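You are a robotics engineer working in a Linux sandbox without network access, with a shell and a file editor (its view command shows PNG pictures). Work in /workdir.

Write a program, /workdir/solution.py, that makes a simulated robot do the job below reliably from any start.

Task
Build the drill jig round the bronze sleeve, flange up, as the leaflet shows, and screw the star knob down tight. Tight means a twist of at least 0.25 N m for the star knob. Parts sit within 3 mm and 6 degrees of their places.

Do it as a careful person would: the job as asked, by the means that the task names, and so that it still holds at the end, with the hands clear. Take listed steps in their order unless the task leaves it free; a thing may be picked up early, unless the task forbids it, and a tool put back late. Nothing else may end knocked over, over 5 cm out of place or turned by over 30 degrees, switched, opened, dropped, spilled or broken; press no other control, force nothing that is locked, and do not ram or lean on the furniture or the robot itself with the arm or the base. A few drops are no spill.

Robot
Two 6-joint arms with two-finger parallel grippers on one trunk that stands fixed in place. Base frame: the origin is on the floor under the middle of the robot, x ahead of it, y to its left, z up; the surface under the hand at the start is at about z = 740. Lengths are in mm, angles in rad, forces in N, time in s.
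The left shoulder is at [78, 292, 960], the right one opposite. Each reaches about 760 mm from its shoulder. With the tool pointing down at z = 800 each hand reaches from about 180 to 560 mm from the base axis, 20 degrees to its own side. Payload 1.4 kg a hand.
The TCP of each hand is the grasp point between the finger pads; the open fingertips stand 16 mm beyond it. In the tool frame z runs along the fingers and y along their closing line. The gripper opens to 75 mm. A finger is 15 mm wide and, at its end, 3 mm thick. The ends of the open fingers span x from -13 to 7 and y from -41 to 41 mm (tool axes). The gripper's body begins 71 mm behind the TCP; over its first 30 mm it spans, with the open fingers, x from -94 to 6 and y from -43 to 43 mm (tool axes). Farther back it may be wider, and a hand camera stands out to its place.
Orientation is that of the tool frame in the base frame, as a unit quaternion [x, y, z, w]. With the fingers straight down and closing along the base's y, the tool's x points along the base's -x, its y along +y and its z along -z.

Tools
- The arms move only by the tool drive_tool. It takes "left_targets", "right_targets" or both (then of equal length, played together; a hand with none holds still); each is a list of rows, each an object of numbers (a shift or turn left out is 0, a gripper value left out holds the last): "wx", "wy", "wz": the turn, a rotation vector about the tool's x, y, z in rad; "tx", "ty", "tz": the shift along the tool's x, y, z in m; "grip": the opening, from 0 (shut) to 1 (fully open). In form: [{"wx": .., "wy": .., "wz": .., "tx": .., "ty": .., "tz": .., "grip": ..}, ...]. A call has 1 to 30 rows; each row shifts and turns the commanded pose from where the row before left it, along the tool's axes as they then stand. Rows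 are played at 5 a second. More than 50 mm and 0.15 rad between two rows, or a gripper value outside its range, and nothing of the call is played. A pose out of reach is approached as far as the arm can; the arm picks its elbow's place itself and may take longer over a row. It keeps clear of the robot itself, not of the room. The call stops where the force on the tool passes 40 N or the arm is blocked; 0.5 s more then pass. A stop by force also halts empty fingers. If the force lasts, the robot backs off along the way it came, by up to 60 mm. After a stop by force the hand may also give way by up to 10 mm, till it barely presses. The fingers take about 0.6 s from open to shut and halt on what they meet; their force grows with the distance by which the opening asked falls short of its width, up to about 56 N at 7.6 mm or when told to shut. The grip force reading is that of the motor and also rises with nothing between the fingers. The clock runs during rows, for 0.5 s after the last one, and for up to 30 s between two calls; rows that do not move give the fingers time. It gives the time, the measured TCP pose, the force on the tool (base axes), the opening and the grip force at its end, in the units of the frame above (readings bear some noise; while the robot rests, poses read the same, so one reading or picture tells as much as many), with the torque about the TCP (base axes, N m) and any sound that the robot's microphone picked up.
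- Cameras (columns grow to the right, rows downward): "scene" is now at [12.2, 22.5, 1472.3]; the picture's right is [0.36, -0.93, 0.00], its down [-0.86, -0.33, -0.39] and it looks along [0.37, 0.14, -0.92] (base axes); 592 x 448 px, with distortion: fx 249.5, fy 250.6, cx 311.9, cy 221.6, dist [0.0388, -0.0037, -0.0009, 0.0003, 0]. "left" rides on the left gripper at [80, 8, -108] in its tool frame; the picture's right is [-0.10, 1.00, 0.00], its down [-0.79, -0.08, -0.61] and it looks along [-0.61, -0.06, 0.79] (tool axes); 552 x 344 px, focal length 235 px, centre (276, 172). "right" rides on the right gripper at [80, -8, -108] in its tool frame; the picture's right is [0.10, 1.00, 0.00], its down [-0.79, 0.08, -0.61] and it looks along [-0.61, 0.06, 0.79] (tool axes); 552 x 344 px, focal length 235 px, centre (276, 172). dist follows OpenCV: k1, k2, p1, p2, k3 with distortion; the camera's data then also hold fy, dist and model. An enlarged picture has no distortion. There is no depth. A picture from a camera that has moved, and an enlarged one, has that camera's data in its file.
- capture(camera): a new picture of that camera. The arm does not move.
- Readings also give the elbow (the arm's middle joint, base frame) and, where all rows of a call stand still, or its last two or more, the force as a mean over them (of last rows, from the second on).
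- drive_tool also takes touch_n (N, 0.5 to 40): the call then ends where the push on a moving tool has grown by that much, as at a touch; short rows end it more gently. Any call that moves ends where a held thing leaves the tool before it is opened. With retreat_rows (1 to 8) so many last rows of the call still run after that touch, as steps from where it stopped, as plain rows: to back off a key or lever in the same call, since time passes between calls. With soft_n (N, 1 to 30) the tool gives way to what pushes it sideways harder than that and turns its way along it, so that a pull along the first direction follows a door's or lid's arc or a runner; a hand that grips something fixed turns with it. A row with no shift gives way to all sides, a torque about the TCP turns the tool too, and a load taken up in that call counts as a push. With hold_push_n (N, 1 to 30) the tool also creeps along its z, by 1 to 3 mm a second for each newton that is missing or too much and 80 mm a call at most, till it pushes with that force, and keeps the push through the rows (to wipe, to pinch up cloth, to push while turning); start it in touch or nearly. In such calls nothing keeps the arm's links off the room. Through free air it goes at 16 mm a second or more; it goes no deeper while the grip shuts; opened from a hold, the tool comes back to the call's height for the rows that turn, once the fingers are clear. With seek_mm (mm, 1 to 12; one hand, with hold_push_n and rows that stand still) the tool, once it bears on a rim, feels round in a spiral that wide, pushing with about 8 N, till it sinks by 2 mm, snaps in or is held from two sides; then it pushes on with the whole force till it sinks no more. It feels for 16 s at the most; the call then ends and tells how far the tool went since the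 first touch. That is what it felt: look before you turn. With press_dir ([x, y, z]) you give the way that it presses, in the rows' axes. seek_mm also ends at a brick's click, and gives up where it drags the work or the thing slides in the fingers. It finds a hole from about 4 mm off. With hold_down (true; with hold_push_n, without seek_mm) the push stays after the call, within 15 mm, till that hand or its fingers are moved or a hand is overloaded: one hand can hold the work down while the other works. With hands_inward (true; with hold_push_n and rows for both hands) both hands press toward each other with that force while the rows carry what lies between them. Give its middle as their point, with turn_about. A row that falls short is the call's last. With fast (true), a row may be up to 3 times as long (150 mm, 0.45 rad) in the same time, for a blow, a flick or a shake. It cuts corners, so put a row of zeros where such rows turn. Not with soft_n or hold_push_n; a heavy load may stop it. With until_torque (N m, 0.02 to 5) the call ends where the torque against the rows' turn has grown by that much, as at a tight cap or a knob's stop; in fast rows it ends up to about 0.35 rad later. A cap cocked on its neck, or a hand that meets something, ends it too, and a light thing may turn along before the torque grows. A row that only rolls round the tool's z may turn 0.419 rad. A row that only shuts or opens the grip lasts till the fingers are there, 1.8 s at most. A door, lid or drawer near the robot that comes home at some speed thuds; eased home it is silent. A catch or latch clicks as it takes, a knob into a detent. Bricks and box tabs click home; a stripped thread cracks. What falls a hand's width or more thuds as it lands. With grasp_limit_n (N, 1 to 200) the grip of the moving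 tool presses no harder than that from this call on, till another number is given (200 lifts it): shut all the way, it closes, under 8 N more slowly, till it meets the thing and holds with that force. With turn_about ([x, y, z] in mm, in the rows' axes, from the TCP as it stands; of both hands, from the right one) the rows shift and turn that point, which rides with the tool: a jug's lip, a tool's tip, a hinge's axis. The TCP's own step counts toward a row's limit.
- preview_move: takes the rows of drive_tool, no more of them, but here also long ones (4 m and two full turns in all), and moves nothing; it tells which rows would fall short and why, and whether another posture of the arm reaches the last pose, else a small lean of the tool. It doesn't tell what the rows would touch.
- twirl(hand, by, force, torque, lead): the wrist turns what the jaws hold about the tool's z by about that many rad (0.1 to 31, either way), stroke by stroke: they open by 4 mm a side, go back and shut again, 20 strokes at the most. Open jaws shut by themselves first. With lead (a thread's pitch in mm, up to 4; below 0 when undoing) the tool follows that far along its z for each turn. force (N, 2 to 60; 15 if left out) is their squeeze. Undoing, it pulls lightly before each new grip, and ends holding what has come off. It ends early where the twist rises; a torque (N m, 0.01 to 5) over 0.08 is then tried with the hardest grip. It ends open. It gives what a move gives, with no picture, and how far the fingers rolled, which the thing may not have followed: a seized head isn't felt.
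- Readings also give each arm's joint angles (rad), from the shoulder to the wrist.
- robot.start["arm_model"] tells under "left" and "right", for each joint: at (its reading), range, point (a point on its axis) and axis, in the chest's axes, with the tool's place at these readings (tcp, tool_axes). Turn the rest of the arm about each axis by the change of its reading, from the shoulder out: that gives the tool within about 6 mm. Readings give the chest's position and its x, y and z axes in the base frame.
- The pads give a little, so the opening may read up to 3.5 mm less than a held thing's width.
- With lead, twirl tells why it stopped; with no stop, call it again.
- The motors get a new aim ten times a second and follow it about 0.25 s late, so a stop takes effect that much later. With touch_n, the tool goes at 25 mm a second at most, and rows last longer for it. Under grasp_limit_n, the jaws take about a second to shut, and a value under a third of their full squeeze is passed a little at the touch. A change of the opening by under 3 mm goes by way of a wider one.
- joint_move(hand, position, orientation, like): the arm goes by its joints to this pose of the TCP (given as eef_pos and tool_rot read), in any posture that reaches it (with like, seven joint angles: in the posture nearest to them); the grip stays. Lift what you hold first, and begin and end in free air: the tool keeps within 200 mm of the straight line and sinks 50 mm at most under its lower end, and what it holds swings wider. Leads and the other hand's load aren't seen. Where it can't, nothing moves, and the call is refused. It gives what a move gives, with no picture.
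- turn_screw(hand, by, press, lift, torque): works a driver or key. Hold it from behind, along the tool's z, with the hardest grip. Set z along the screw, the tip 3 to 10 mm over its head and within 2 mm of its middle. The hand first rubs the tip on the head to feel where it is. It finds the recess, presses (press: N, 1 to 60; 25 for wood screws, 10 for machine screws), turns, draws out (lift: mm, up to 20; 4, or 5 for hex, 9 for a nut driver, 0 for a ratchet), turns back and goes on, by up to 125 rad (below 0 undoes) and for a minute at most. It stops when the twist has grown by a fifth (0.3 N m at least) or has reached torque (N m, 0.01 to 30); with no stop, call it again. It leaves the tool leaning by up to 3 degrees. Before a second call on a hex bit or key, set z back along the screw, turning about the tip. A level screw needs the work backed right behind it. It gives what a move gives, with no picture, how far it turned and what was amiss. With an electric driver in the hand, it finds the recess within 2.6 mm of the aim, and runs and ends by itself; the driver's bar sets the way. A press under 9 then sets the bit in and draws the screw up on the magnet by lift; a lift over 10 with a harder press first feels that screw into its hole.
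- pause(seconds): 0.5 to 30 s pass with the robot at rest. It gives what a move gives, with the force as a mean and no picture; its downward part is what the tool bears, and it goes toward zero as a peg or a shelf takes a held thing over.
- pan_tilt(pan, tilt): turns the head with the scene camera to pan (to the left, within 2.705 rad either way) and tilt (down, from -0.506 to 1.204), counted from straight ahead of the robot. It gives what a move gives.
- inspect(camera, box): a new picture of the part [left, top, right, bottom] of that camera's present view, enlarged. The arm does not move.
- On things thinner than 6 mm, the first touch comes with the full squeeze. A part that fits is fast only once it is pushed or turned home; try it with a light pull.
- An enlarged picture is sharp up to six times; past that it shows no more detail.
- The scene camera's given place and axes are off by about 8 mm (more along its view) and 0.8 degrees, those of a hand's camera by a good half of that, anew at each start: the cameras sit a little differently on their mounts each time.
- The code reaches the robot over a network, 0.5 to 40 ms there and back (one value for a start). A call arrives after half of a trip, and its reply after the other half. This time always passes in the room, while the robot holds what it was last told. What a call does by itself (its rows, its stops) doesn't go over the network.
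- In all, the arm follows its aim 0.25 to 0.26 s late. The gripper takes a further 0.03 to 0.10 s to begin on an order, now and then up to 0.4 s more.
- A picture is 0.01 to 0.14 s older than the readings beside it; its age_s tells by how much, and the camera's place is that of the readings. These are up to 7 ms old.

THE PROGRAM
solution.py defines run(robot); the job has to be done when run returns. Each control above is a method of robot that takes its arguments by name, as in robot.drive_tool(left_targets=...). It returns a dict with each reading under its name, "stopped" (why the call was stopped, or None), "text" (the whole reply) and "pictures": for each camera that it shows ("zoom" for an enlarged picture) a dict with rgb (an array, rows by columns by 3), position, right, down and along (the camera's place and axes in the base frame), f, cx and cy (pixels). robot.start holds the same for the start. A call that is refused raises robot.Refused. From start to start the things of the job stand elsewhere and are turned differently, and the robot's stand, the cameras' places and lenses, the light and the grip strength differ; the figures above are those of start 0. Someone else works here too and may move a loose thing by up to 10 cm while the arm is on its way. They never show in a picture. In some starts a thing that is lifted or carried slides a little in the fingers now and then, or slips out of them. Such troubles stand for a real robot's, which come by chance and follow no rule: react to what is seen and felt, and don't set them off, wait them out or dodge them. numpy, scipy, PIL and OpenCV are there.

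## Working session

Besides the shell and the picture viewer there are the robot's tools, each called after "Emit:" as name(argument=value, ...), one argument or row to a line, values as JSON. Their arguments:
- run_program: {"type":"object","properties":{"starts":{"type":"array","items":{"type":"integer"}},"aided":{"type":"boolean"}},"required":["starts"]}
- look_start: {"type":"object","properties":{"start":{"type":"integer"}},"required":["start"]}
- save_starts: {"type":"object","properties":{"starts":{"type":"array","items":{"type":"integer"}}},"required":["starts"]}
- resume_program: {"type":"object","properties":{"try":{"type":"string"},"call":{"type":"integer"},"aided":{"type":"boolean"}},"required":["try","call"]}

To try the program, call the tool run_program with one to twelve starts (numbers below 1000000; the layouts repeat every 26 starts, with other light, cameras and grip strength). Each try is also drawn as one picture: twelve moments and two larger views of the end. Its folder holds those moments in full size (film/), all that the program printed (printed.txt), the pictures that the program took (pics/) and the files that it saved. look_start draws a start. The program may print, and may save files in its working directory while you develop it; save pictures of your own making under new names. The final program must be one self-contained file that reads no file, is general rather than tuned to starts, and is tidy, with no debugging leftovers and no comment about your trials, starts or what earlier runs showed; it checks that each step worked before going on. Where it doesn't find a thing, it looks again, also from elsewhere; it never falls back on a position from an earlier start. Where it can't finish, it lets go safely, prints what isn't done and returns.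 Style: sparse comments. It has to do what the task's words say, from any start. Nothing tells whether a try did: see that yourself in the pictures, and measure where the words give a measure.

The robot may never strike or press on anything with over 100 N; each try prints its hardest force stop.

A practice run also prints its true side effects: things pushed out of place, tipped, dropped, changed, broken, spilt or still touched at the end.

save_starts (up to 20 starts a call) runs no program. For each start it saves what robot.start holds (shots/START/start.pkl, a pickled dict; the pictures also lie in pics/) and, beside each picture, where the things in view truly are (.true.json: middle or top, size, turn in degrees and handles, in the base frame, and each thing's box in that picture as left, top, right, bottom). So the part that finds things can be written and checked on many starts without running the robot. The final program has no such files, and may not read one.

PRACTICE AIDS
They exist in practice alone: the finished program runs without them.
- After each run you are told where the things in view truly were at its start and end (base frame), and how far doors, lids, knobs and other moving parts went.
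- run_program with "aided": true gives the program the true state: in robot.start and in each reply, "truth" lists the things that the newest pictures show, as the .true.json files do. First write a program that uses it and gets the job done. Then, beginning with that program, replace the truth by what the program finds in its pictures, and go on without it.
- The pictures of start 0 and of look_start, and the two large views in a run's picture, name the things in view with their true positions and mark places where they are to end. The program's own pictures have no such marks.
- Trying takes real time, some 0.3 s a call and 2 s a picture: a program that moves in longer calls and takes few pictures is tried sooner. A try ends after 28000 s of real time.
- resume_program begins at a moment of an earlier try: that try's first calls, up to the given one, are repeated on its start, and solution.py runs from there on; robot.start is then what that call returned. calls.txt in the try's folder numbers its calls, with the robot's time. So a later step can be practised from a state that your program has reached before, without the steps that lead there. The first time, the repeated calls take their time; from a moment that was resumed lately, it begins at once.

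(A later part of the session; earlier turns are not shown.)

View /workdir/pics/a.png

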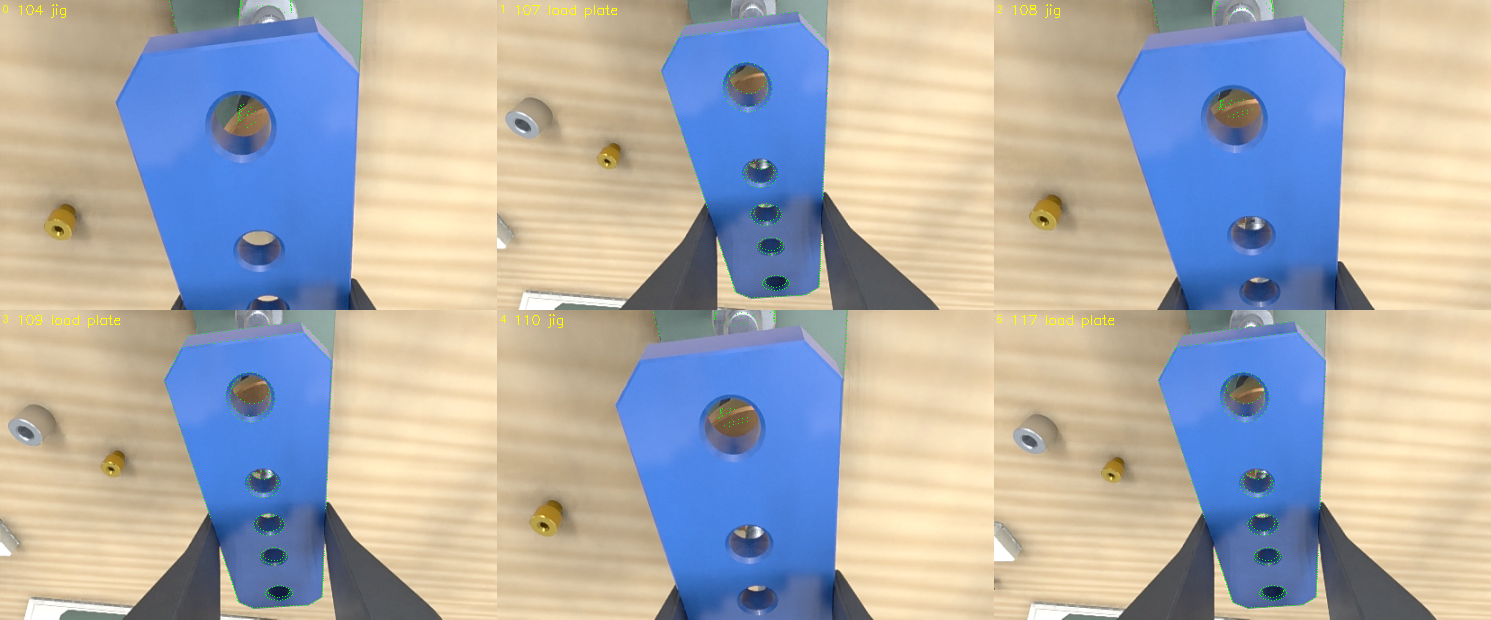

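```bash
cd /workdir/dev; ls -la; cat build.sh; cat kin.py vis.py
```

```text
total 292
drwxr-xr-x 2 agent agent   4096 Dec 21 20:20 .
drwxr-xr-x 7 agent agent   4096 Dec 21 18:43 ..
-rw-r--r-- 1 agent agent   9187 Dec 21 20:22 arm.py
-rwxr-xr-x 1 agent agent    169 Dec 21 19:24 build.sh
-rw-r--r-- 1 agent agent   2527 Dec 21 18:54 cal.py
-rw-r--r-- 1 agent agent   1281 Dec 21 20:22 dbg.py
-rw-r--r-- 1 agent agent    714 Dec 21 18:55 dims.json
-rw-r--r-- 1 agent agent   1672 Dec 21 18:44 e1.py
-rw-r--r-- 1 agent agent    846 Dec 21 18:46 e2.py
-rw-r--r-- 1 agent agent   1896 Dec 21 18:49 e3.py
-rw-r--r-- 1 agent agent   1670 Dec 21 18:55 e4.py
-rw-r--r-- 1 agent agent   1024 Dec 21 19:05 e5.py
-rw-r--r-- 1 agent agent    722 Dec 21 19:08 e6.py
-rw-r--r-- 1 agent agent   3136 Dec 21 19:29 e7.py
-rw-r--r-- 1 agent agent   1656 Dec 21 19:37 e8.py
-rw-r--r-- 1 agent agent   1111 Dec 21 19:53 e9.py
-rw-r--r-- 1 agent agent 129294 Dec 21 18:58 err1.pkl
-rw-r--r-- 1 agent agent   1324 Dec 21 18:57 err1.py
-rw-r--r-- 1 agent agent   1833 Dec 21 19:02 err2.py
-rw-r--r-- 1 agent agent   2063 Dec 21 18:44 exp_base.py
-rw-r--r-- 1 agent agent   1846 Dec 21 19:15 fing.pkl
-rw-r--r-- 1 agent agent   3564 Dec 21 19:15 fing.py
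-rw-r--r-- 1 agent agent  15782 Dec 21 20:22 job.py
-rw-r--r-- 1 agent agent   2958 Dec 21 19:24 kin.py
-rw-r--r-- 1 agent agent   1072 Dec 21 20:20 kv.py
-rw-r--r-- 1 agent agent    759 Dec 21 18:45 mont.py
-rw-r--r-- 1 agent agent   4179 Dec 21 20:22 parts.py
-rw-r--r-- 1 agent agent   3296 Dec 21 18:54 pshapes.py
-rw-r--r-- 1 agent agent    527 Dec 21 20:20 t.py
-rw-r--r-- 1 agent agent    819 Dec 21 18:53 tools.py
-rw-r--r-- 1 agent agent  13586 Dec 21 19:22 vis.py
-rw-r--r-- 1 agent agent   6726 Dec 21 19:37 world.py
#!/bin/bash
cd /workdir/dev; cat "$@" > ../solution.py; python3 -m pyflakes ../solution.py 2>/dev/null; python3 -c "import ast;ast.parse(open('../solution.py').read())"
from functools import lru_cache

import cv2
import numpy as np
from scipy.optimize import least_squares
from scipy.spatial import ConvexHull
from scipy.spatial.transform import Rotation as Rot

UP = np.array([0.0, 0.0, 1.0])
SIDE = {"left": 1.0, "right": -1.0}
UPPER, FORE, FORE_BEND = 264.0, 252.24, 0.2402
WRIST, HAND, HAND_OFF = 73.9, 166.4, 44.0
Q_LOW = np.array([-2.5, -1.53, 0.30, -1.535, -1.5, -2.059])
Q_HIGH = np.array([2.5, 2.05, 3.05, 1.535, 1.5, 2.059])


def rot(v):
    return Rot.from_rotvec(v).as_matrix()


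def rotvec(R):
    return Rot.from_matrix(R).as_rotvec()


def rx(a):
    c, s = np.cos(a), np.sin(a)
    return np.array([[1, 0, 0], [0, c, -s], [0, s, c]])


def ry(a):
    c, s = np.cos(a), np.sin(a)
    return np.array([[c, 0, s], [0, 1, 0], [-s, 0, c]])


def rz(a):
    c, s = np.cos(a), np.sin(a)
    return np.array([[c, -s, 0], [s, c, 0], [0, 0, 1]])


def pose(R=None, p=(0, 0, 0)):
    T = np.eye(4)
    if R is not None:
        T[:3, :3] = R
    T[:3, 3] = p
    return T


def inv(T):
    return pose(T[:3, :3].T, -T[:3, :3].T @ T[:3, 3])


def apply(T, P):
    return np.asarray(P, float) @ T[:3, :3].T + T[:3, 3]


def unit(v):
    return v / np.linalg.norm(v)


def wrap(a, period=2 * np.pi):
    return (a + period / 2) % period - period / 2


def tool_axes(yaw, lean=0.0):
    """Fingers down, camera behind them as seen along yaw, tips leaning forward."""
    return rz(yaw) @ ry(np.pi - lean)


def chain(hand, q):
    """Points and axes of the six joints, and the tool's pose."""
    R = rz(q[0])
    y = R[:, 1]
    p0 = np.array([60.0, 300.0 * SIDE[hand], 960.0])
    p1 = p0 + 20 * R[:, 0]
    p2 = p1 + UPPER * (R @ ry(q[1]))[:, 2]
    p3 = p2 + FORE * (R @ ry(q[1] + q[2] - FORE_BEND))[:, 2]
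    R = R @ ry(q[1] + q[2] + q[3])
    p4 = p3 + WRIST * R[:, 2]
    x = R[:, 0]
    R = R @ rx(q[4]) @ rz(q[5])
    T = pose(R, p4 + HAND * R[:, 2] + HAND_OFF * R[:, 0])
    return np.array([p0, p1, p2, p3, p4, p4]), np.array([UP, y, y, y, x, R[:, 2]]), T


def fk(hand, q):
    return chain(hand, q)[2]


def jacobian(hand, q):
    P, A, T = chain(hand, q)
    return np.vstack([np.cross(A, T[:3, 3] - P).T, A.T])


def ik(hand, T, stretch=False):
    R = T[:3, :3]
    w = T[:3, 3] - HAND * R[:, 2] - HAND_OFF * R[:, 0] - [60.0, 300.0 * SIDE[hand], 960.0]
    yaw = np.arctan2(w[1], w[0])
    L = rz(-yaw) @ R
    pitch = np.arctan2(L[0, 2], L[2, 2]) % (2 * np.pi)
    side = -np.arcsin(np.clip(L[1, 2], -1, 1))
    roll = np.arctan2(L[1, 0], L[1, 1])
    r = np.hypot(w[0], w[1]) - 20 - WRIST * np.sin(pitch)
    z = w[2] - WRIST * np.cos(pitch)
    c = (r * r + z * z - UPPER ** 2 - FORE ** 2) / (2 * UPPER * FORE)
    if abs(c) > 1 and not stretch:
        return None
    c = np.clip(c, -1, 0.998 if stretch else 1)
    bend = np.arccos(c)
    q1 = np.arctan2(r, z) - np.arctan2(FORE * np.sin(bend), UPPER + FORE * c)
    q2 = bend + FORE_BEND
    return np.array([yaw, q1, q2, pitch - q1 - q2, side, roll])


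class Picture:
    """One picture; `place` is its camera's pose in whatever frame the things are given in."""

    def __init__(self, data, place=None):
        self.rgb = np.asarray(data["rgb"])
        self.f, self.centre = data["f"], np.array([data["cx"], data["cy"]])
        axes = np.array([data["right"], data["down"], data["along"]]).T
        self.place = pose(Rot.from_matrix(axes).as_matrix(), data["position"]) if place is None else place
        self.size = np.array(self.rgb.shape[1::-1])
        self._smooth = {}

    def project(self, P):
        c = (np.asarray(P, float) - self.place[:3, 3]) @ self.place[:3, :3]
        return self.centre + self.f * c[..., :2] / np.maximum(c[..., 2:], 1.0)

    def ray(self, uv):
        d = (np.asarray(uv, float) - self.centre) / self.f
        return np.concatenate([d, np.ones_like(d[..., :1])], -1) @ self.place[:3, :3].T

    def on_level(self, uv, z):
        d = self.ray(uv)
        return self.place[:3, 3] + d * ((z - self.place[2, 3]) / np.minimum(d[..., 2:], -1e-3))

    def inside(self, uv, border=0.0):
        return np.all((uv >= border + 0.5) & (uv <= self.size - border - 0.5), -1)

    def channels(self, blur):
        """Log brightness and two log colour ratios."""
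        if blur not in self._smooth:
            v = np.log(cv2.GaussianBlur(self.rgb.astype(np.float32), (0, 0), blur) + 12.0)
            self._smooth[blur] = np.dstack([v.mean(2), v[..., 0] - v[..., 1], v[..., 2] - v[..., 1]])
        return self._smooth[blur]

    def sample(self, image, uv):
        flat = (uv.reshape(-1, 2) - 0.5).astype(np.float32)
        n = len(flat)
        flat = np.vstack([flat, np.zeros((-n % 1024, 2), np.float32)]).reshape(-1, 1024, 2)
        out = cv2.remap(image, flat, None, cv2.INTER_LINEAR, borderMode=cv2.BORDER_REPLICATE)
        return out.reshape(-1, *image.shape[2:])[:n].reshape(*uv.shape[:-1], *image.shape[2:])


def span_in_planes(eye, d, normals, offsets):
    """Where the rays eye + t d lie inside a convex body."""
    rate = d @ normals.T
    rate = np.where(np.abs(rate) < 1e-9, 1e-9, rate)
    t = (offsets - normals @ eye) / rate
    return np.where(rate < 0, t, -np.inf).max(1), np.where(rate > 0, t, np.inf).min(1)


def span_in_tube(eye, d, xy, r):
    o = eye[:2] - xy
    a = (d[:, :2] ** 2).sum(1) + 1e-12
    b = d[:, :2] @ o
    disc = b * b - a * (o @ o - r * r)
    root = np.sqrt(np.maximum(disc, 0))
    return np.where(disc > 0, (-b - root) / a, np.inf), np.where(disc > 0, (-b + root) / a, -np.inf)


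LEVELS = np.array([[0, 0, 1.0], [0, 0, -1.0]])


class Shape:
    """Edges and solid bodies of a thing, in its own frame."""

    def __init__(self, height=0.0):
        self.height = height
        self.circles, self.lines, self.tubes, self.bodies = [], [], [], []
        self.skin = np.zeros((0, 3))

    def circle(self, r, z, weight=1.0, xy=(0, 0)):
        self.circles.append((np.array([*xy, z], float), r, weight))
        return self

    def outline(self, corners, z, weight=1.0):
        P = np.c_[corners, np.full(len(corners), z)]
        self.lines += [(a, b, weight) for a, b in zip(P, np.roll(P, -1, 0))]
        return self

    def tube(self, r, z0, z1, weight=1.0, bore=0.0, xy=(0, 0)):
        xy = np.array(xy, float)
        self.tubes.append((xy, r, z0, z1, weight))
        self.bodies.append((LEVELS, np.array([z1, -z0]), (xy, r), [(xy, bore)] if bore else []))
        a = np.linspace(0, 2 * np.pi, max(10, int(r)), endpoint=False)
        return self.clothe(xy + r * np.c_[np.cos(a), np.sin(a)], z0, z1)

    def slab(self, corners, z0, z1, holes=()):
        side = np.roll(corners, -1, 0) - corners
        n = np.c_[side[:, 1], -side[:, 0], np.zeros(len(side))] / np.hypot(*side.T)[:, None]
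        offsets = np.r_[(n[:, :2] * corners).sum(1), z1, -z0]
        self.bodies.append((np.vstack([n, LEVELS]), offsets, None, [(np.array(xy, float), r) for xy, r in holes]))
        rim = np.vstack([np.linspace(a, a + d, int(np.hypot(*d) / 8) + 1, endpoint=False) for a, d in zip(corners, side)])
        return self.clothe(rim, z0, z1).clothe(np.vstack([rim[::2] * 0.66, rim[::3] * 0.33]), z1, z1)

    def clothe(self, rim, z0, z1):
        levels = np.linspace(z0, z1, int(np.ceil((z1 - z0) / 12)) + 1)
        self.skin = np.vstack([self.skin] + [np.c_[rim, np.full(len(rim), z)] for z in levels])
        return self

    def hull(self, points):
        planes = np.unique(ConvexHull(points).equations.round(4), axis=0)
        self.bodies.append((planes[:, :3], -planes[:, 3], None, []))
        self.skin = np.vstack([self.skin, points])
        return self

    def add(self, other, shift):
        d = np.array(shift, float)
        self.circles += [(c + d, r, w) for c, r, w in other.circles]
        self.lines += [(a + d, b + d, w) for a, b, w in other.lines]
        self.tubes += [(xy + d[:2], r, z0 + d[2], z1 + d[2], w) for xy, r, z0, z1, w in other.tubes]
        self.bodies += [(n, o + n @ d, round_ and (round_[0] + d[:2], round_[1]), [(xy + d[:2], r) for xy, r in holes])
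                        for n, o, round_, holes in other.bodies]
        self.skin = np.vstack([self.skin, other.skin + d])
        return self

    def distance(self, P):
        """A lower bound on how far the nearest of the points is from the solid."""
        best = np.inf
        for normals, offsets, round_, _ in self.bodies:
            d = (normals @ P.T - offsets[:, None]).max(0)
            if round_:
                d = np.maximum(d, np.hypot(*(P[:, :2] - round_[0]).T) - round_[1])
            best = min(best, d.min(initial=np.inf))
        return best

    def edges(self, eye, step):
        """Points, tangents and weights along all edges, and along the tubes' outlines as seen from eye."""
        lines, out = list(self.lines), []
        for xy, r, z0, z1, weight in self.tubes:
            o = eye[:2] - xy
            if weight and np.hypot(*o) > r:
                for turn in (1, -1):
                    a = np.arctan2(o[1], o[0]) + turn * np.arccos(r / np.hypot(*o))
                    p = xy + r * np.array([np.cos(a), np.sin(a)])
                    lines.append((np.r_[p, z0], np.r_[p, z1], weight))
        for a, b, weight in lines:
            n = max(1, int(np.linalg.norm(b - a) / step))
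            s = (np.arange(n)[:, None] + 0.5) / n
            out.append(np.c_[a + s * (b - a), np.tile(unit(b - a), (n, 1)), np.full(n, weight)])
        for c, r, weight in self.circles:
            a = np.linspace(0, 2 * np.pi, max(12, int(2 * np.pi * r / step)), endpoint=False)
            e = np.c_[np.cos(a), np.sin(a), 0 * a]
            out.append(np.c_[c + r * e, np.cross(UP, e), np.full(len(a), weight)])
        out = np.vstack(out)
        return out[:, :3], out[:, 3:6], out[:, 6]

    def hides(self, eye, P, grow=-0.15):
        d = P - eye
        hidden = np.zeros(len(P), bool)
        for normals, offsets, round_, holes in self.bodies:
            t0, t1 = span_in_planes(eye, d, normals, offsets + grow)
            if round_:
                a, b = span_in_tube(eye, d, round_[0], round_[1] + grow)
                t0, t1 = np.maximum(t0, a), np.minimum(t1, b)
            t1 = np.minimum(t1, 1.0)
            hit = np.maximum(t0, 0.0) < t1
            for xy, r in holes:
                a, b = span_in_tube(eye, d, xy, r - grow)
                hit &= ~((a <= t0) & (b >= t1))
            hidden |= hit
        return hidden


def visible_edges(pic, shape, T, covers, spacing):
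    """Edge points of the shape at T that no body of it or of covers (shape, pose, margin) hides."""
    eye = apply(inv(T), pic.place[:3, 3])
    mm_per_px = np.linalg.norm(eye - [0, 0, shape.height / 2]) / pic.f
    P, tangent, weight = shape.edges(eye, max(spacing * mm_per_px, 0.5))
    keep = ~shape.hides(eye, P)
    for other, U, margin in covers:
        back = inv(U)
        keep &= ~other.hides(apply(back, pic.place[:3, 3]), apply(back @ T, P), margin)
    return P[keep], tangent[keep], weight[keep]


def image_normals(pic, T, P, tangent):
    uv = pic.project(apply(T, P))
    t = pic.project(apply(T, P + 0.1 * tangent)) - uv
    t /= np.linalg.norm(t, axis=1, keepdims=True) + 1e-12
    return uv, np.c_[-t[:, 1], t[:, 0]]


def edge_peaks(pic, uv, normal, reach, blur):
    """Offsets and strengths of the strongest colour steps across each model edge point."""
    pitch = max(0.5, blur / 2)
    s = np.arange(-reach - 2 * pitch, reach + 2.5 * pitch, pitch)
    along = np.c_[normal[:, 1], -normal[:, 0]]
    at = uv[:, None] + s[:, None] * normal[:, None]
    profile = sum(pic.sample(pic.channels(blur), at + k * blur * along[:, None]) for k in (-1.5, 0, 1.5)) / 3
    g = np.linalg.norm(profile[:, 2:] - profile[:, :-2], axis=2) * (np.hypot(blur, 0.8) / (2 * pitch))
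    a, b, c = g[:, :-2], g[:, 1:-1], g[:, 2:]
    peak = np.where((b > a) & (b >= c), b, 0)
    offset = s[2:-2] + pitch * 0.5 * (a - c) / np.minimum(a - 2 * b + c, -1e-9)
    best = np.argsort(-peak, 1)[:, :4]
    peak = np.take_along_axis(peak, best, 1)
    return np.where(peak > 0, np.take_along_axis(offset, best, 1), 0), peak ** 2 / (peak ** 2 + EDGE_STEP ** 2)


EDGE_STEP = 0.035


def nudge(T, x, pivot):
    """Shift T by x[:3] and turn it by x[3:] about its own point pivot, all along its own axes."""
    R = rot(x[3:])
    return T @ pose(R, x[:3] + pivot - R @ pivot)


class Fit:
    def __init__(self, T, support, seen, cov):
        self.T, self.support, self.seen, self.cov = T, support, seen, cov


def fit_shape(pics, shape, T, spread, covers=(), reach=8.0, prior=None):
    """Pose of the shape that lays its edges on the pictures' edges.

    spread: how far (mm, rad; the shape's own axes) it is expected from prior; reach: first search width in pixels."""
    prior = T if prior is None else prior
    pivot = np.array([0, 0, shape.height / 2])
    stiff = 1 / np.asarray(spread, float) ** 2
    widths = [w for w in (reach, reach / 1.6, reach / 2.5, reach / 4, reach / 6) if w > 2.6] + [2.5, 2.0]
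    for width in widths:
        blur = 2.5 if width > 12 else 1.5 if width > 5 else 0.8
        found = []
        for pic in pics:
            P, tangent, weight = visible_edges(pic, shape, T, covers, 4.0)
            uv, normal = image_normals(pic, T, P, tangent)
            ok = pic.inside(uv, 3)
            if ok.sum() < 3:
                continue
            P, uv, normal, weight = P[ok], uv[ok], normal[ok], weight[ok]
            J = np.stack([((pic.project(apply(nudge(T, e, pivot), P)) - uv) * normal).sum(1) / 1e-3
                          for e in 1e-3 * np.eye(6)], 1)
            found.append((J, weight, *edge_peaks(pic, uv, normal, width, blur)))
        if not found:
            return Fit(T, 0.0, 0, np.diag(1 / stiff))
        J, weight, offset, strength = (np.concatenate(a) for a in zip(*found))
        D = inv(prior) @ T
        off_prior = np.r_[apply(D, pivot) - pivot, rotvec(D[:3, :3])]
        x = np.zeros(6)
        for sigma in np.geomspace(width / 2, max(width / 5, 0.5), 5):
            miss = offset - (J @ x)[:, None]
            like = strength * np.exp(-0.5 * (miss / sigma) ** 2)
            share = like / (like.sum(1, keepdims=True) + 0.25) * weight[:, None] / (8 * sigma ** 2)
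            H = J.T @ (J * share.sum(1)[:, None]) + np.diag(stiff)
            x = np.linalg.solve(H, J.T @ (share * offset).sum(1) - stiff * off_prior)
        T = nudge(T, x, pivot)
    hit = (strength * np.exp(-0.5 * ((offset - (J @ x)[:, None]) / 0.9) ** 2)).max(1)
    return Fit(T, float(hit @ weight / weight.sum()), len(weight), np.linalg.inv(H))


def edge_score(pic, uv, normal, blur):
    """How strong the colour step across each point is, 0 to 1."""
    key = ("steps", blur)
    if key not in pic._smooth:
        c = pic.channels(blur)
        gx, gy = (cv2.Sobel(c, -1, *k, ksize=3, scale=np.hypot(blur, 0.8) / 8) for k in ((1, 0), (0, 1)))
        pic._smooth[key] = np.dstack([(gx * gx).sum(2), 2 * (gx * gy).sum(2), (gy * gy).sum(2)])
    m = pic.sample(pic._smooth[key], uv)
    across = m[..., 0] * normal[:, 0] ** 2 + m[..., 1] * normal[:, 0] * normal[:, 1] + m[..., 2] * normal[:, 1] ** 2
    along = m[..., 0] + m[..., 2] - across
    return np.maximum(across - 2 * along, 0) / (across + EDGE_STEP ** 2) * pic.inside(uv)


def scan(pic, shape, poses, radius, covers=(), keep=3):
    """Slide the shape level from each pose, up to radius; the places where its edges match best."""
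    hits = []
    for T in poses:
        P, tangent, weight = visible_edges(pic, shape, T, covers, 3.0)
        if len(P) < 8:
            continue
        pick = np.linspace(0, len(P) - 1, min(len(P), 120)).astype(int)
        P, weight = P[pick], weight[pick]
        normal = image_normals(pic, T, P, tangent[pick])[1]
        W = apply(T, P)
        mm_per_px = np.linalg.norm(W.mean(0) - pic.place[:3, 3]) / pic.f
        blur = 2.5 if np.ptp(pic.project(W), axis=0).max() > 90 else 1.5 if np.ptp(pic.project(W), axis=0).max() > 35 else 0.8
        step = max(1.2 * blur * mm_per_px, radius / 45)
        g = np.arange(-int(radius / step), int(radius / step) + 1) * step
        shifts = np.stack([*np.meshgrid(g, g, indexing="ij"), np.zeros((len(g),) * 2)], -1)
        score = (edge_score(pic, pic.project(W + shifts[:, :, None]), normal, blur) @ weight / weight.sum()).astype(np.float32)
        tops = np.argwhere(score >= cv2.dilate(score, np.ones((5, 5), np.uint8)))
        for i, j in tops[np.argsort(-score[tuple(tops.T)])[:keep]]:
            hits.append((score[i, j], pose(T[:3, :3], T[:3, 3] + shifts[i, j])))
    return sorted(hits, key=lambda h: -h[0])[:keep]
```

```bash
cd /workdir/dev; cat parts.py arm.py
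```

```text
def clipped(length, width, cut):
    a, b = length / 2, width / 2
    half = [(a, cut - b), (a, b - cut), (a - cut, b), (cut - a, b)]
    return np.array(half + [(-x, -y) for x, y in half], float)


def drum(r, z0, z1, bevel, bore, mouth, shape=None):
    """A bored cylinder with bevelled rims."""
    s = (shape or Shape(z1)).tube(r, z0 + bevel, z1 - bevel, bore=bore)
    s.circle(r, z0 + bevel).circle(r, z1 - bevel).circle(r - bevel, z1, 0.5).circle(r - bevel, z0, 0.5)
    return s.circle(bore + mouth, z1, 0.7).circle(bore, z1 - mouth).circle(bore + mouth, z0, 0.7).circle(bore, z0 + mouth)


def base_shape():
    s, rim = Shape(120), clipped(160, 90, 12)
    s.slab(rim, 0, 19.4, [((x, 0), 6.7) for x in (-PILLAR_X, PILLAR_X)]).outline(rim, 19.4).outline(rim, 0.8, 0.5)
    for x in (-PILLAR_X, PILLAR_X):
        s.circle(6.2, 19, 1, (x, 0)).circle(7.2, 20, 0.5, (x, 0))
    s.tube(9.6, 20, 87.5).circle(9.6, 20, 0.5).circle(9.6, 87.5).circle(6.5, 91, 0.5)
    return s.tube(5, 87.5, STUD_TOP - 1.2).circle(5, STUD_TOP - 1.2).circle(3.8, STUD_TOP)


def sleeve_shape():
    s = Shape(62).tube(16.8, 0.2, 49, bore=9.7).circle(16.8, 0.2).circle(11, 0, 0.7).circle(9.7, 1.3)
    return drum(29, 49, 62, 1, 9.7, 1.3, s)


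def pillar_shape():
    s = Shape(101).tube(10.5, 13.6, 86.4).circle(10.5, 13.6).circle(10.5, 86.4)
    s.tube(6, 1.5, 13.6).circle(6, 1.5).circle(4.5, 0).circle(6, 13, 0.5)
    return s.tube(6, 86.4, 99.5).circle(6, 99.5).circle(4.5, 101).circle(6, 87.5, 0.5)


def plate_shape():
    holes = [((0, 0), 5.4)] + [((k * x, 0), r) for k in (1, -1) for x, r in ((PILLAR_X, 6.3), (BUSH_X, 5.2))]
    s, rim = Shape(12), clipped(144, 50, 8)
    s.slab(rim, 0.6, 11.4, holes).outline(rim, 11.4).outline(rim, 0.6)
    for xy, r in holes:
        s.circle(r, 10.7, 1, xy).circle(r + 1.3, 12, 0.5, xy).circle(r, 1.3, 1, xy)
    return s


def bush_shape():
    s = Shape(24).tube(5.2, 0.2, 11).circle(5.2, 0.2).circle(2.5, 0, 0.5)
    return drum(8.5, 11, 24, 0.6, 2.5, 1.5, s)


def knob_shape():
    a = np.linspace(0, 2 * np.pi, 60, endpoint=False)
    star = (21 + 2 * np.cos(6 * a))[:, None] * np.c_[np.cos(a), np.sin(a)]
    s = Shape(26).outline(star, 25).outline(star, 13.1).tube(11.8, 0, 13.1, bore=5.3).circle(11.8, 0.5)
    s.circle(5.3, 25.5).circle(5.3, 0.5).tube(19, 13.1, 25, 0, bore=5.3)
    for lobe in star[::10]:
        s.tube(6, 13.1, 25, 0, xy=lobe * 16.8 / 23)
    return s


def holder_shape():
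    rim = clipped(212, 50, 3.7)
    return Shape(20).slab(rim, 0, 18.5).outline(rim, 18.5).outline(rim, 1.5, 0.5)


PILLAR_X, BUSH_X, STUD_TOP = 56.0, 22.2, 148.0
SHAPES = {"base": base_shape(), "ring": drum(21, 0, 12, 0.6, 10.2, 1.0), "sleeve": sleeve_shape(),
          "pillar": pillar_shape(), "plate": plate_shape(), "bush": bush_shape(),
          "collar": drum(12, 0, 26, 0.6, 5.3, 1.2), "knob": knob_shape(), "holder": holder_shape()}

# A finger's outline as its camera sees it, for a shut gripper.
FINGER = np.array([[7.5, 21.3, -48], [7.1, 7.6, -14.6], [7.1, 2.6, 13], [6.4, 0, 13], [-3.7, 0, 13],
                   [-16.8, 0.1, -1.5], [-54.8, 2.8, -43]])


def box(x, y, z):
    return np.array([(a, b, c) for a in x for b in y for c in z], float)


@lru_cache(maxsize=None)
def hand_shape(width, whole=True):
    """The fingers opened to that many mm, in the tool frame; if whole, with body, camera and wrist."""
    s = Shape()
    knuckle = box((-29, 7.1), (0, 7.6), [-14.6])
    for side in (1, -1):
        def placed(P):
            return (P + [0, width / 2, 0]) * [1, side, 1]
        s.hull(placed(np.vstack([box((-3.7, 7.1), (0, 2.8), [15 if whole else 13]), knuckle])))
        s.hull(placed(np.vstack([knuckle, box((-60, 7.5), (0, 21.3), [-48])])))
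        s.hull(placed(np.vstack([box((-60, 7.5), (0, 21.3), [-48]), box((-92, 7.5), (0, 24), (-57, -70))])))
        s.lines += [(a, b, 1.0) for a, b in zip(placed(FINGER), placed(FINGER[1:]))]
    if not whole:
        return s
    s.hull(box((-94, 7), (-45, 45), (-68, -101))).hull(box((-78, -10), (-36, 36), (-101, -270)))
    s.hull(box((-17, 80), (-14, 14), (-134, -117)))
    return s.hull(box((-13, 13), (-22, 22), (-14, 17)) @ ry(-0.66).T + [88, 0, -122])


TABLE = 740.0
MOUNT = {"left": pose(rot([-0.49606, -0.54801, 1.60175]), [79.8, 7.7, -108.3]),
         "right": pose(rot([-0.53347, -0.48423, 1.4158]), [79.8, -7.7, -108.3])}
FRICTION = np.array([5, 13, 13, 9, 8, 7]) * 1e-3
STIFFNESS = np.array([80, 80, 80, 10, 10, 10]) * 1e3
SHAKE = FRICTION * [1, 1, -1, 1, 1, 1]


def blend(A, B, s):
    return pose(A[:3, :3] @ rot(s * rotvec(A[:3, :3].T @ B[:3, :3])), A[:3, 3] + s * (B[:3, 3] - A[:3, 3]))


def shifted(T, d):
    return pose(T[:3, :3], T[:3, 3] + d)


def steps_between(A, B, step, turn):
    angle = np.linalg.norm(rotvec(A[:3, :3].T @ B[:3, :3]))
    return int(max(1, np.ceil(np.linalg.norm(B[:3, 3] - A[:3, 3]) / step), np.ceil(angle / turn)))


def tremble(path, first, last):
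    sizes = np.linspace(first, last, len(path))
    return [q + SHAKE * size * (-1) ** k for k, (q, size) in enumerate(zip(path, sizes))] + path[-1:] * 2


class Arm:
    """One arm. Its methods take and give true poses; `offsets` are what its joint readings lack."""

    def __init__(self, robot, hand):
        self.robot, self.hand = robot, hand
        self.shoulder = np.array([60.0, 300.0 * SIDE[hand]])
        self.offsets, self.mount = np.zeros(6), MOUNT[hand]
        self.finger_mount, self.sightings = None, []
        self.reply = robot.start
        self.opening = 75
        self.force, self.force_at = np.zeros(3), np.zeros(3)
        self.resync()

    def read_pose(self):
        return pose(Rot.from_quat(self.reply[self.hand + "_tool_rot"]).as_matrix(), self.reply[self.hand + "_eef_pos"])

    def read_joints(self, T=None):
        return ik(self.hand, self.read_pose() if T is None else T, stretch=True)

    def resync(self):
        self.order, self.trim, self.force = self.read_pose(), np.zeros(6), np.zeros(3)
        self.aim = self.joints()

    def joints(self):
        return self.read_joints() + self.offsets

    def pose(self):
        return fk(self.hand, self.joints())

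    def width(self):
        return self.reply[self.hand + "_gripper_width"]

    def solve(self, T, slack=0.02):
        q = ik(self.hand, T)
        if q is None:
            return None
        low, high = np.minimum(q, q - self.offsets), np.maximum(q, q - self.offsets)
        in_range = np.all(low > Q_LOW + slack) and np.all(high < Q_HIGH - slack)
        return q if in_range and self.trunk_room(q) > 0 else None

    def trunk_room(self, q):
        """How far the hand is from the zone where the robot guards its own frame."""
        P = apply(fk(self.hand, q - self.offsets), hand_shape(75).skin)
        return (P[:, 0] + 0.6 * np.maximum(P[:, 2] - 900, 0)).min() - 170

    def nearest(self, T):
        low, high = Q_LOW + np.maximum(self.offsets, 0), Q_HIGH + np.minimum(self.offsets, 0)
        return np.clip(ik(self.hand, T, stretch=True), low, high)

    def lead(self, q, force):
        """How far the soft joints must be led past q to exert that force at the tool's point force_at."""
        P, axes, T = chain(self.hand, q)
        return np.cross(axes, apply(T, self.force_at) - P) @ force / STIFFNESS

    def play(self, path, opening=None, force=None, **options):
        """Drive through a list of joint angles, one row each, while the exerted force goes over to a new one."""
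        if opening is not None:
            self.opening = opening
        forces = np.linspace(self.force, self.force if force is None else force, max(len(path) - 3, 2))
        self.force = forces[-1]
        orders = []
        for k, q in enumerate(path):
            last = orders[-1] if orders else self.order
            lead = self.lead(q, forces[min(k, len(forces) - 1)])
            goal = fk(self.hand, np.clip(q - self.offsets + self.trim + lead, Q_LOW, Q_HIGH))
            n = steps_between(last, goal, 48, 0.145)
            orders += [blend(last, goal, k / n) for k in range(1, n + 1)]
        for first in range(0, len(orders), 30):
            rows = []
            for T in orders[first:first + 30]:
                D = inv(self.order) @ T
                values = np.r_[rotvec(D[:3, :3]), D[:3, 3] / 1000, self.opening / 75]
                rows.append(dict(zip(("wx", "wy", "wz", "tx", "ty", "tz", "grip"), map(float, values))))
                self.order = T
            self.reply = self.robot.drive_tool(**{self.hand + "_targets": rows}, **options)
            trace(self)
            if self.reply["stopped"] or "out of reach" in self.reply["text"]:
                print("STOP", self.reply["stopped"], [l for l in self.reply["text"].split("\n") if "reach" in l])
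                self.resync()
                return False
        self.aim = path[-1]
        return True

    def line(self, A, B, step):
        n = steps_between(A, B, step, 0.1)
        return [self.nearest(blend(A, B, k / n)) for k in range(1, n + 1)]

    def straight(self, T, step=20.0, **options):
        return self.play(self.line(fk(self.hand, self.aim), T, step), **options)

    def ease(self, T, step=2.5, size=1.2, force=None):
        """A slow straight move with a tremble that keeps the joints from sticking."""
        path = self.line(fk(self.hand, self.aim), T, step)
        return self.play(tremble(path + path[-1:] * 4, size, size), force=force)

    def settle(self, T, tip=(0, 0, 0), within=0.6, level=2.0, first=2.4):
        """Come to rest at T, till the point tip of the tool is that near its place sideways and in height."""
        q = self.nearest(T)
        T = fk(self.hand, q)
        path = self.line(fk(self.hand, self.aim), T, 10) + tremble([q] * int(first * 5), first, 0.5)
        for _ in range(7):
            if not self.play(path):
                return False
            now = self.pose()
            miss = apply(now, tip) - apply(T, tip)
            turn = np.linalg.norm(rotvec(now[:3, :3].T @ T[:3, :3]))
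            if np.hypot(*miss[:2]) < within and abs(miss[2]) < level and turn < 0.015:
                break
            self.trim = np.clip(self.trim + 0.8 * (q - self.joints()), -0.1, 0.1)
            path = tremble([q] * 4, 1.3, 0.9)
        SETTLE.append((_, within, *miss, turn, q[2]))
        return True

    def grip(self, opening, **options):
        return self.play([self.aim] * 4, opening, **options)

    def photo(self, box):
        before = self.pose()
        self.reply = self.robot.inspect(camera=self.hand, box=[float(v) for v in box])
        pic = Picture(self.reply["pictures"]["zoom"])
        pic.joints = self.read_joints(pic.place @ inv(MOUNT[self.hand]))
        pic.tool = fk(self.hand, pic.joints + self.offsets)
        pic.place = pic.tool @ self.mount
        DRIFT.append(np.r_[self.pose()[:3, 3] - before[:3, 3], pic.tool[:3, 3] - self.pose()[:3, 3]])
        return pic

    def zoom(self, points, margin=12.0):
        """An enlarged picture that holds the points and a margin in mm round them."""
        local = apply(inv(self.pose() @ self.mount), points)
        depth = np.maximum(local[:, 2:], 30.0)
        uv, pad = [276, 172] + 235 * local[:, :2] / depth, 235 * margin / depth
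        frame = np.array([552.0, 344.0])
        low, high = np.clip((uv - pad).min(0), 0, frame), np.clip((uv + pad).max(0), 0, frame)
        size = frame * np.clip(((high - low) / frame).max(), 1 / 6, 1)
        corner = np.clip((low + high - size) / 2, 0, frame - size)
        return self.photo([*corner, *(corner + size)])

    def find_fingers(self):
        """How the camera sits on the gripper, from the open fingers' outlines."""
        pic = self.photo([156, 100, 396, 250])
        pic.place = MOUNT[self.hand]
        fingers = Shape()
        fingers.lines = hand_shape(75).lines
        fits = [fit_shape([pic], fingers, T, [4, 4, 4, 0.004, 0.004, 0.004], reach=10, prior=np.eye(4))
                for _, T in scan(pic, fingers, [pose(p=[0, 0, z]) for z in range(-12, 13, 3)], 14)]
        best = max(fits, key=lambda f: f.support)
        print("fingers", self.hand, round(best.support, 2), best.T[:3, 3])
        if best.support > 0.7:
            self.mount = self.finger_mount = inv(best.T) @ MOUNT[self.hand]
        return best.support > 0.7

    def calibrate(self):
        """Joint offsets that make all sightings show a base that stands still and upright on the table."""
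        stands = list({id(s.stand): s.stand for s in self.sightings}.values())

        def mount(x):
            return pose(rot(x[6:9] * 0.005)) @ self.finger_mount

        def misses(x):
            out = [x]
            for s in self.sightings:
                k = 9 + 3 * [id(p) for p in stands].index(id(s.stand))
                T, mm, rad = s.stand
                base = T @ pose(rz(x[k + 2] * rad), [x[k] * mm, x[k + 1] * mm, 0])
                D = inv(base) @ fk(self.hand, s.joints + x[:6] * 0.035) @ mount(x) @ s.in_camera
                out.append(s.weight @ np.r_[apply(D, 60 * UP) - 60 * UP, rotvec(D[:3, :3])])
            return np.concatenate(out)

        found = least_squares(misses, np.zeros(9 + 3 * len(stands)), loss="soft_l1", f_scale=2.0)
        self.aim = self.aim + found.x[:6] * 0.035 - self.offsets
        self.offsets, self.mount = found.x[:6] * 0.035, mount(found.x)
        return np.abs(found.fun[len(found.x):]).max()
```

```bash
cd /workdir/dev; cat world.py dbg.py e9.py
```

```text
class Thing:
    """Something on the table; `doubt` is how many mm its place may be off."""

    def __init__(self, kind, T, doubt):
        self.kind, self.shape, self.T, self.doubt = kind, SHAPES[kind], T, doubt

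    def points(self):
        return apply(self.T, self.shape.skin)

    def middle(self):
        return apply(self.T, UP * self.shape.height / 2)


class Sighting:
    def __init__(self, pic, fit, stand):
        self.joints, self.in_camera, self.stand = pic.joints, inv(pic.place) @ fit.T, stand
        cov = 2 * fit.cov + np.diag([0.8, 0.8, 0.8, 0.003, 0.003, 0.003]) ** 2
        self.weight = np.linalg.inv(np.linalg.cholesky(cov))


def clearance(T, opening, points, load=None, floor=-np.inf):
    """Room between the hand at T, with its load (shape, pose in the hand), and the points and a floor."""
    local = (points - T[:3, 3]) @ T[:3, :3]
    local = local[(local[:, 2] < 160) & (np.abs(local[:, :2]) < 150).all(1)]
    hand = hand_shape(int(opening))
    room = min(hand.distance(local), apply(T, hand.skin)[:, 2].min() - floor)
    if load:
        shape, grasp = load
        room = min(room, shape.distance(apply(inv(grasp), local)), apply(T @ grasp, shape.skin)[:, 2].min() - floor)
    return room


class Bench:
    """The two arms and what they know of the table."""

    def __init__(self, robot):
        self.robot = robot
        self.arms = {hand: Arm(robot, hand) for hand in SIDE}
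        self.things, self.wall = [], np.zeros((0, 3))

    def obstacles(self, *but):
        return np.vstack([self.wall] + [t.points() for t in self.things if t not in but])

    def covers(self, pic, arm, *but):
        out = [(t.shape, t.T, 0.5 + t.doubt / 4) for t in self.things if t not in but]
        return out + [(hand_shape(int(round(arm.width())), False), pic.tool, 1.0)]

    def travel(self, arm, goal, held=None, load=None):
        """Take the hand to goal on the lowest way that keeps clear of everything."""
        points, start, end = self.obstacles(held), arm.aim, arm.solve(goal, 0.0)
        if end is None:
            end = arm.nearest(goal)
        margin = 22.0 if arm.sightings else 45.0
        A, B = fk(arm.hand, start), fk(arm.hand, end)

        def room(T):
            return clearance(T, arm.width(), points, load, TABLE + 30)

        ends = [(T[:3, 3], room(T) - 1.5) for T in (A, B)]
        best = None
        for level in TABLE + np.array([0, 80, 110, 140, 170, 200, 240, 280, 330]):
            up, down = (arm.line(T, shifted(T, UP * max(level - T[2, 3], 0)), 20) for T in (A, B))
            n = max(steps_between(fk(arm.hand, up[-1]), fk(arm.hand, down[-1]), 28, 0.11),
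                    int(np.abs(up[-1] - down[-1]).max() / 0.1))
            path = up + list(np.linspace(up[-1], down[-1], n + 1)) + down[::-1] + [end]
            poses = [fk(arm.hand, q) for q in path]
            spare = min(room(T) - min([margin] + [r + 0.15 * np.linalg.norm(T[:3, 3] - p) for p, r in ends])
                        for U, V in zip([A] + poses, poses) for T in (blend(U, V, 0.5), V))
            spare = min(spare, min(map(arm.trunk_room, path)) + 8)
            if best is None or spare > best[0] + 0.5:
                best = spare, path
            if spare >= 0:
                break
        if best[0] < 0: print("tight travel", round(best[0], 1))
        return arm.play(best[1])

    def park(self, arm):
        side = SIDE[arm.hand]
        self.travel(arm, pose(tool_axes(0.5 * side, 0.1), [210, 450 * side, 1000]))

    def viewpoints(self, arm, target, distances, margin):
        """Joint angles from which the hand's camera sees the target well."""
        points = self.obstacles()
        toward = np.arctan2(*(target[:2] - arm.shoulder)[::-1])
        for distance in distances:
            for lean in np.radians([0, 12, -12, 25, 38]):
                for turn in np.radians([0, 30, -30, 60, -60, 90, -90]):
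                    R = tool_axes(toward + turn, lean)
                    T = pose(R, target - R @ (MOUNT[arm.hand][:3, 3] + distance * np.array([-0.42, 0, 0.91])))
                    q = arm.solve(T, 0.08)
                    if q is not None and clearance(T, 75, points, floor=TABLE + 20) > margin:
                        yield q

    def calibrate(self, arm, base, views=6):
        """Look at the base from several sides to learn how far the arm's readings are off."""
        stand, used, lost = [base.T, 60.0, 0.1], [], False
        for attempt in range(views + 6):
            known = len(arm.sightings) >= 2 and not lost
            options = []
            for distances in ((250, 300), (350, 400), (450, 520), (600, 700)):
                if len(options) < 8 and (known or distances[0] > 300):
                    options += self.viewpoints(arm, apply(base.T, 50 * UP), distances, 25 if known else 50)
            q = max(options, key=lambda q: min([np.linalg.norm((q - u) * [2, 1, 1, 1.5, 1.5, 0.8]) for u in used], default=-abs(q[5])))
            used.append(q)
            self.travel(arm, fk(arm.hand, q))
            if arm.finger_mount is None and not arm.find_fingers():
                continue
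            radius = 25 if known else 140
            pic = arm.zoom(base.points(), radius * 0.7)
            covers = self.covers(pic, arm, base)[0 if known else -1:]
            turns, lifts = ((0,), (0,)) if known else ((-0.2, -0.1, 0, 0.1, 0.2), (-30, -15, 0, 15, 30))
            starts = scan(pic, base.shape, [base.T @ pose(rz(a), z * UP) for a in turns for z in lifts], radius, covers, 5)
            fit = max((fit_shape([pic], base.shape, T, [20, 20, 20, 0.08, 0.08, 0.08], covers, 12) for _, T in starts),
                      key=lambda f: f.support, default=Fit(base.T, 0, 0, None))
            keep("cal", pic, base.shape, fit.T, covers)
            lost = fit.support < 0.55
            if lost:
                print("cal lost", fit.support)
                continue
            arm.sightings.append(Sighting(pic, fit, stand))
            while arm.calibrate() > 7 and len(arm.sightings) > 1:
                print("dropping a sighting")
                del arm.sightings[[s.stand is stand for s in arm.sightings].index(True)]
            seen = fk(arm.hand, pic.joints + arm.offsets) @ arm.mount @ inv(pic.place) @ fit.T
            base.T = upright(seen)
            print("cal", arm.hand, "%.2f" % fit.support, "worst %.1f" % arm.calibrate(), np.degrees(arm.offsets), seen[:3, 3], np.degrees(seen[:2, 2]))
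            if sum(s.stand is stand for s in arm.sightings) >= views:
                base.doubt = 4.0
                return stand
        return None


def yaw_of(T):
    return np.arctan2(T[1, 0], T[0, 0])


def upright(T, z=TABLE):
    return pose(rz(yaw_of(T)), [T[0, 3], T[1, 3], z])


import pickle
np.set_printoptions(precision=2, suppress=True, linewidth=200)
KEPT, DRIFT, SETTLE = [], [], []
def keep(tag, pic, shape=None, T=None, covers=()):
    P = None
    if shape is not None:
        P = pic.project(apply(T, visible_edges(pic, shape, T, covers, 4.0)[0]))
    KEPT.append(dict(tag=tag, jpg=cv2.imencode('.png', pic.rgb)[1], uv=P, place=pic.place, f=pic.f, centre=pic.centre, T=T, tool=getattr(pic, 'tool', None)))
def flush():
    pickle.dump((DRIFT, SETTLE), open('stat.pkl', 'wb'))
    pickle.dump(KEPT, open('kept.pkl', 'wb'))
KIND={'jig base':'base','rest ring':'ring','bronze sleeve':'sleeve','guide pillar':'pillar','bush plate':'plate','drill bush':'bush','clamping collar':'collar','star knob':'knob','pillar holder':'holder'}
def true_things(robot):
    r = robot.capture(camera='scene')
    return [Thing(KIND[t['name']], pose(rz(np.radians(t['yaw'])), [*t['centre'][:2], t['foot_top_z'][0]]), 12.0) for t in r['truth'] if t['name'] in KIND]
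def trace(a):
    e = a.read_joints() - a.read_joints(a.order)
    head = a.reply['text'].split('clock')[0].strip()
    if np.abs(e).max() > 0.25 or len(head) > 60: print('TRACE', a.reply['clock'], head[:400], 'order', a.read_joints(a.order), 'read', a.read_joints(), a.reply[a.hand + '_joint angles'])
def survey(self):
    new=true_things(self.robot); old=self.jig
    self.things=[t for t in new if t.kind=='base' or np.hypot(*(t.T[:2,3]-[u for u in new if u.kind=='base'][0].T[:2,3]))>62]
    self.jig=[t for t in self.things if t.kind=='base'][0]
    if old: self.jig.shape=old.shape
Job.survey=survey
def screw(self,arm,thing,grasp):
    for k in range(3):
        r=arm.reply=self.robot.twirl(hand=arm.hand,by=31.0,force=25,torque=0.5,lead=1.5); print(r['text'].replace('\n',' | ')[:1500])
        arm.resync(); arm.opening=75
        pic=arm.zoom(apply(self.jig.T,[[0,0,150]]),45); keep('twirl',pic)
Job.screw=screw
def run(robot):
    j=Job(robot); j.fitted=[]
    for a in j.arms.values(): j.park(a)
    robot.pan_tilt(pan=0.1,tilt=1.0); j.survey()
    try:
        for step in STEPS:
            for k in range(3):
                try: j.assemble(step); break
                except Setback as e:
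                    print('SETBACK',e)
                    if j.busy is None or j.busy.width()<70 or k==2: raise
                    j.park(j.busy); j.survey()
    except Setback: pass
    finally: flush()
```

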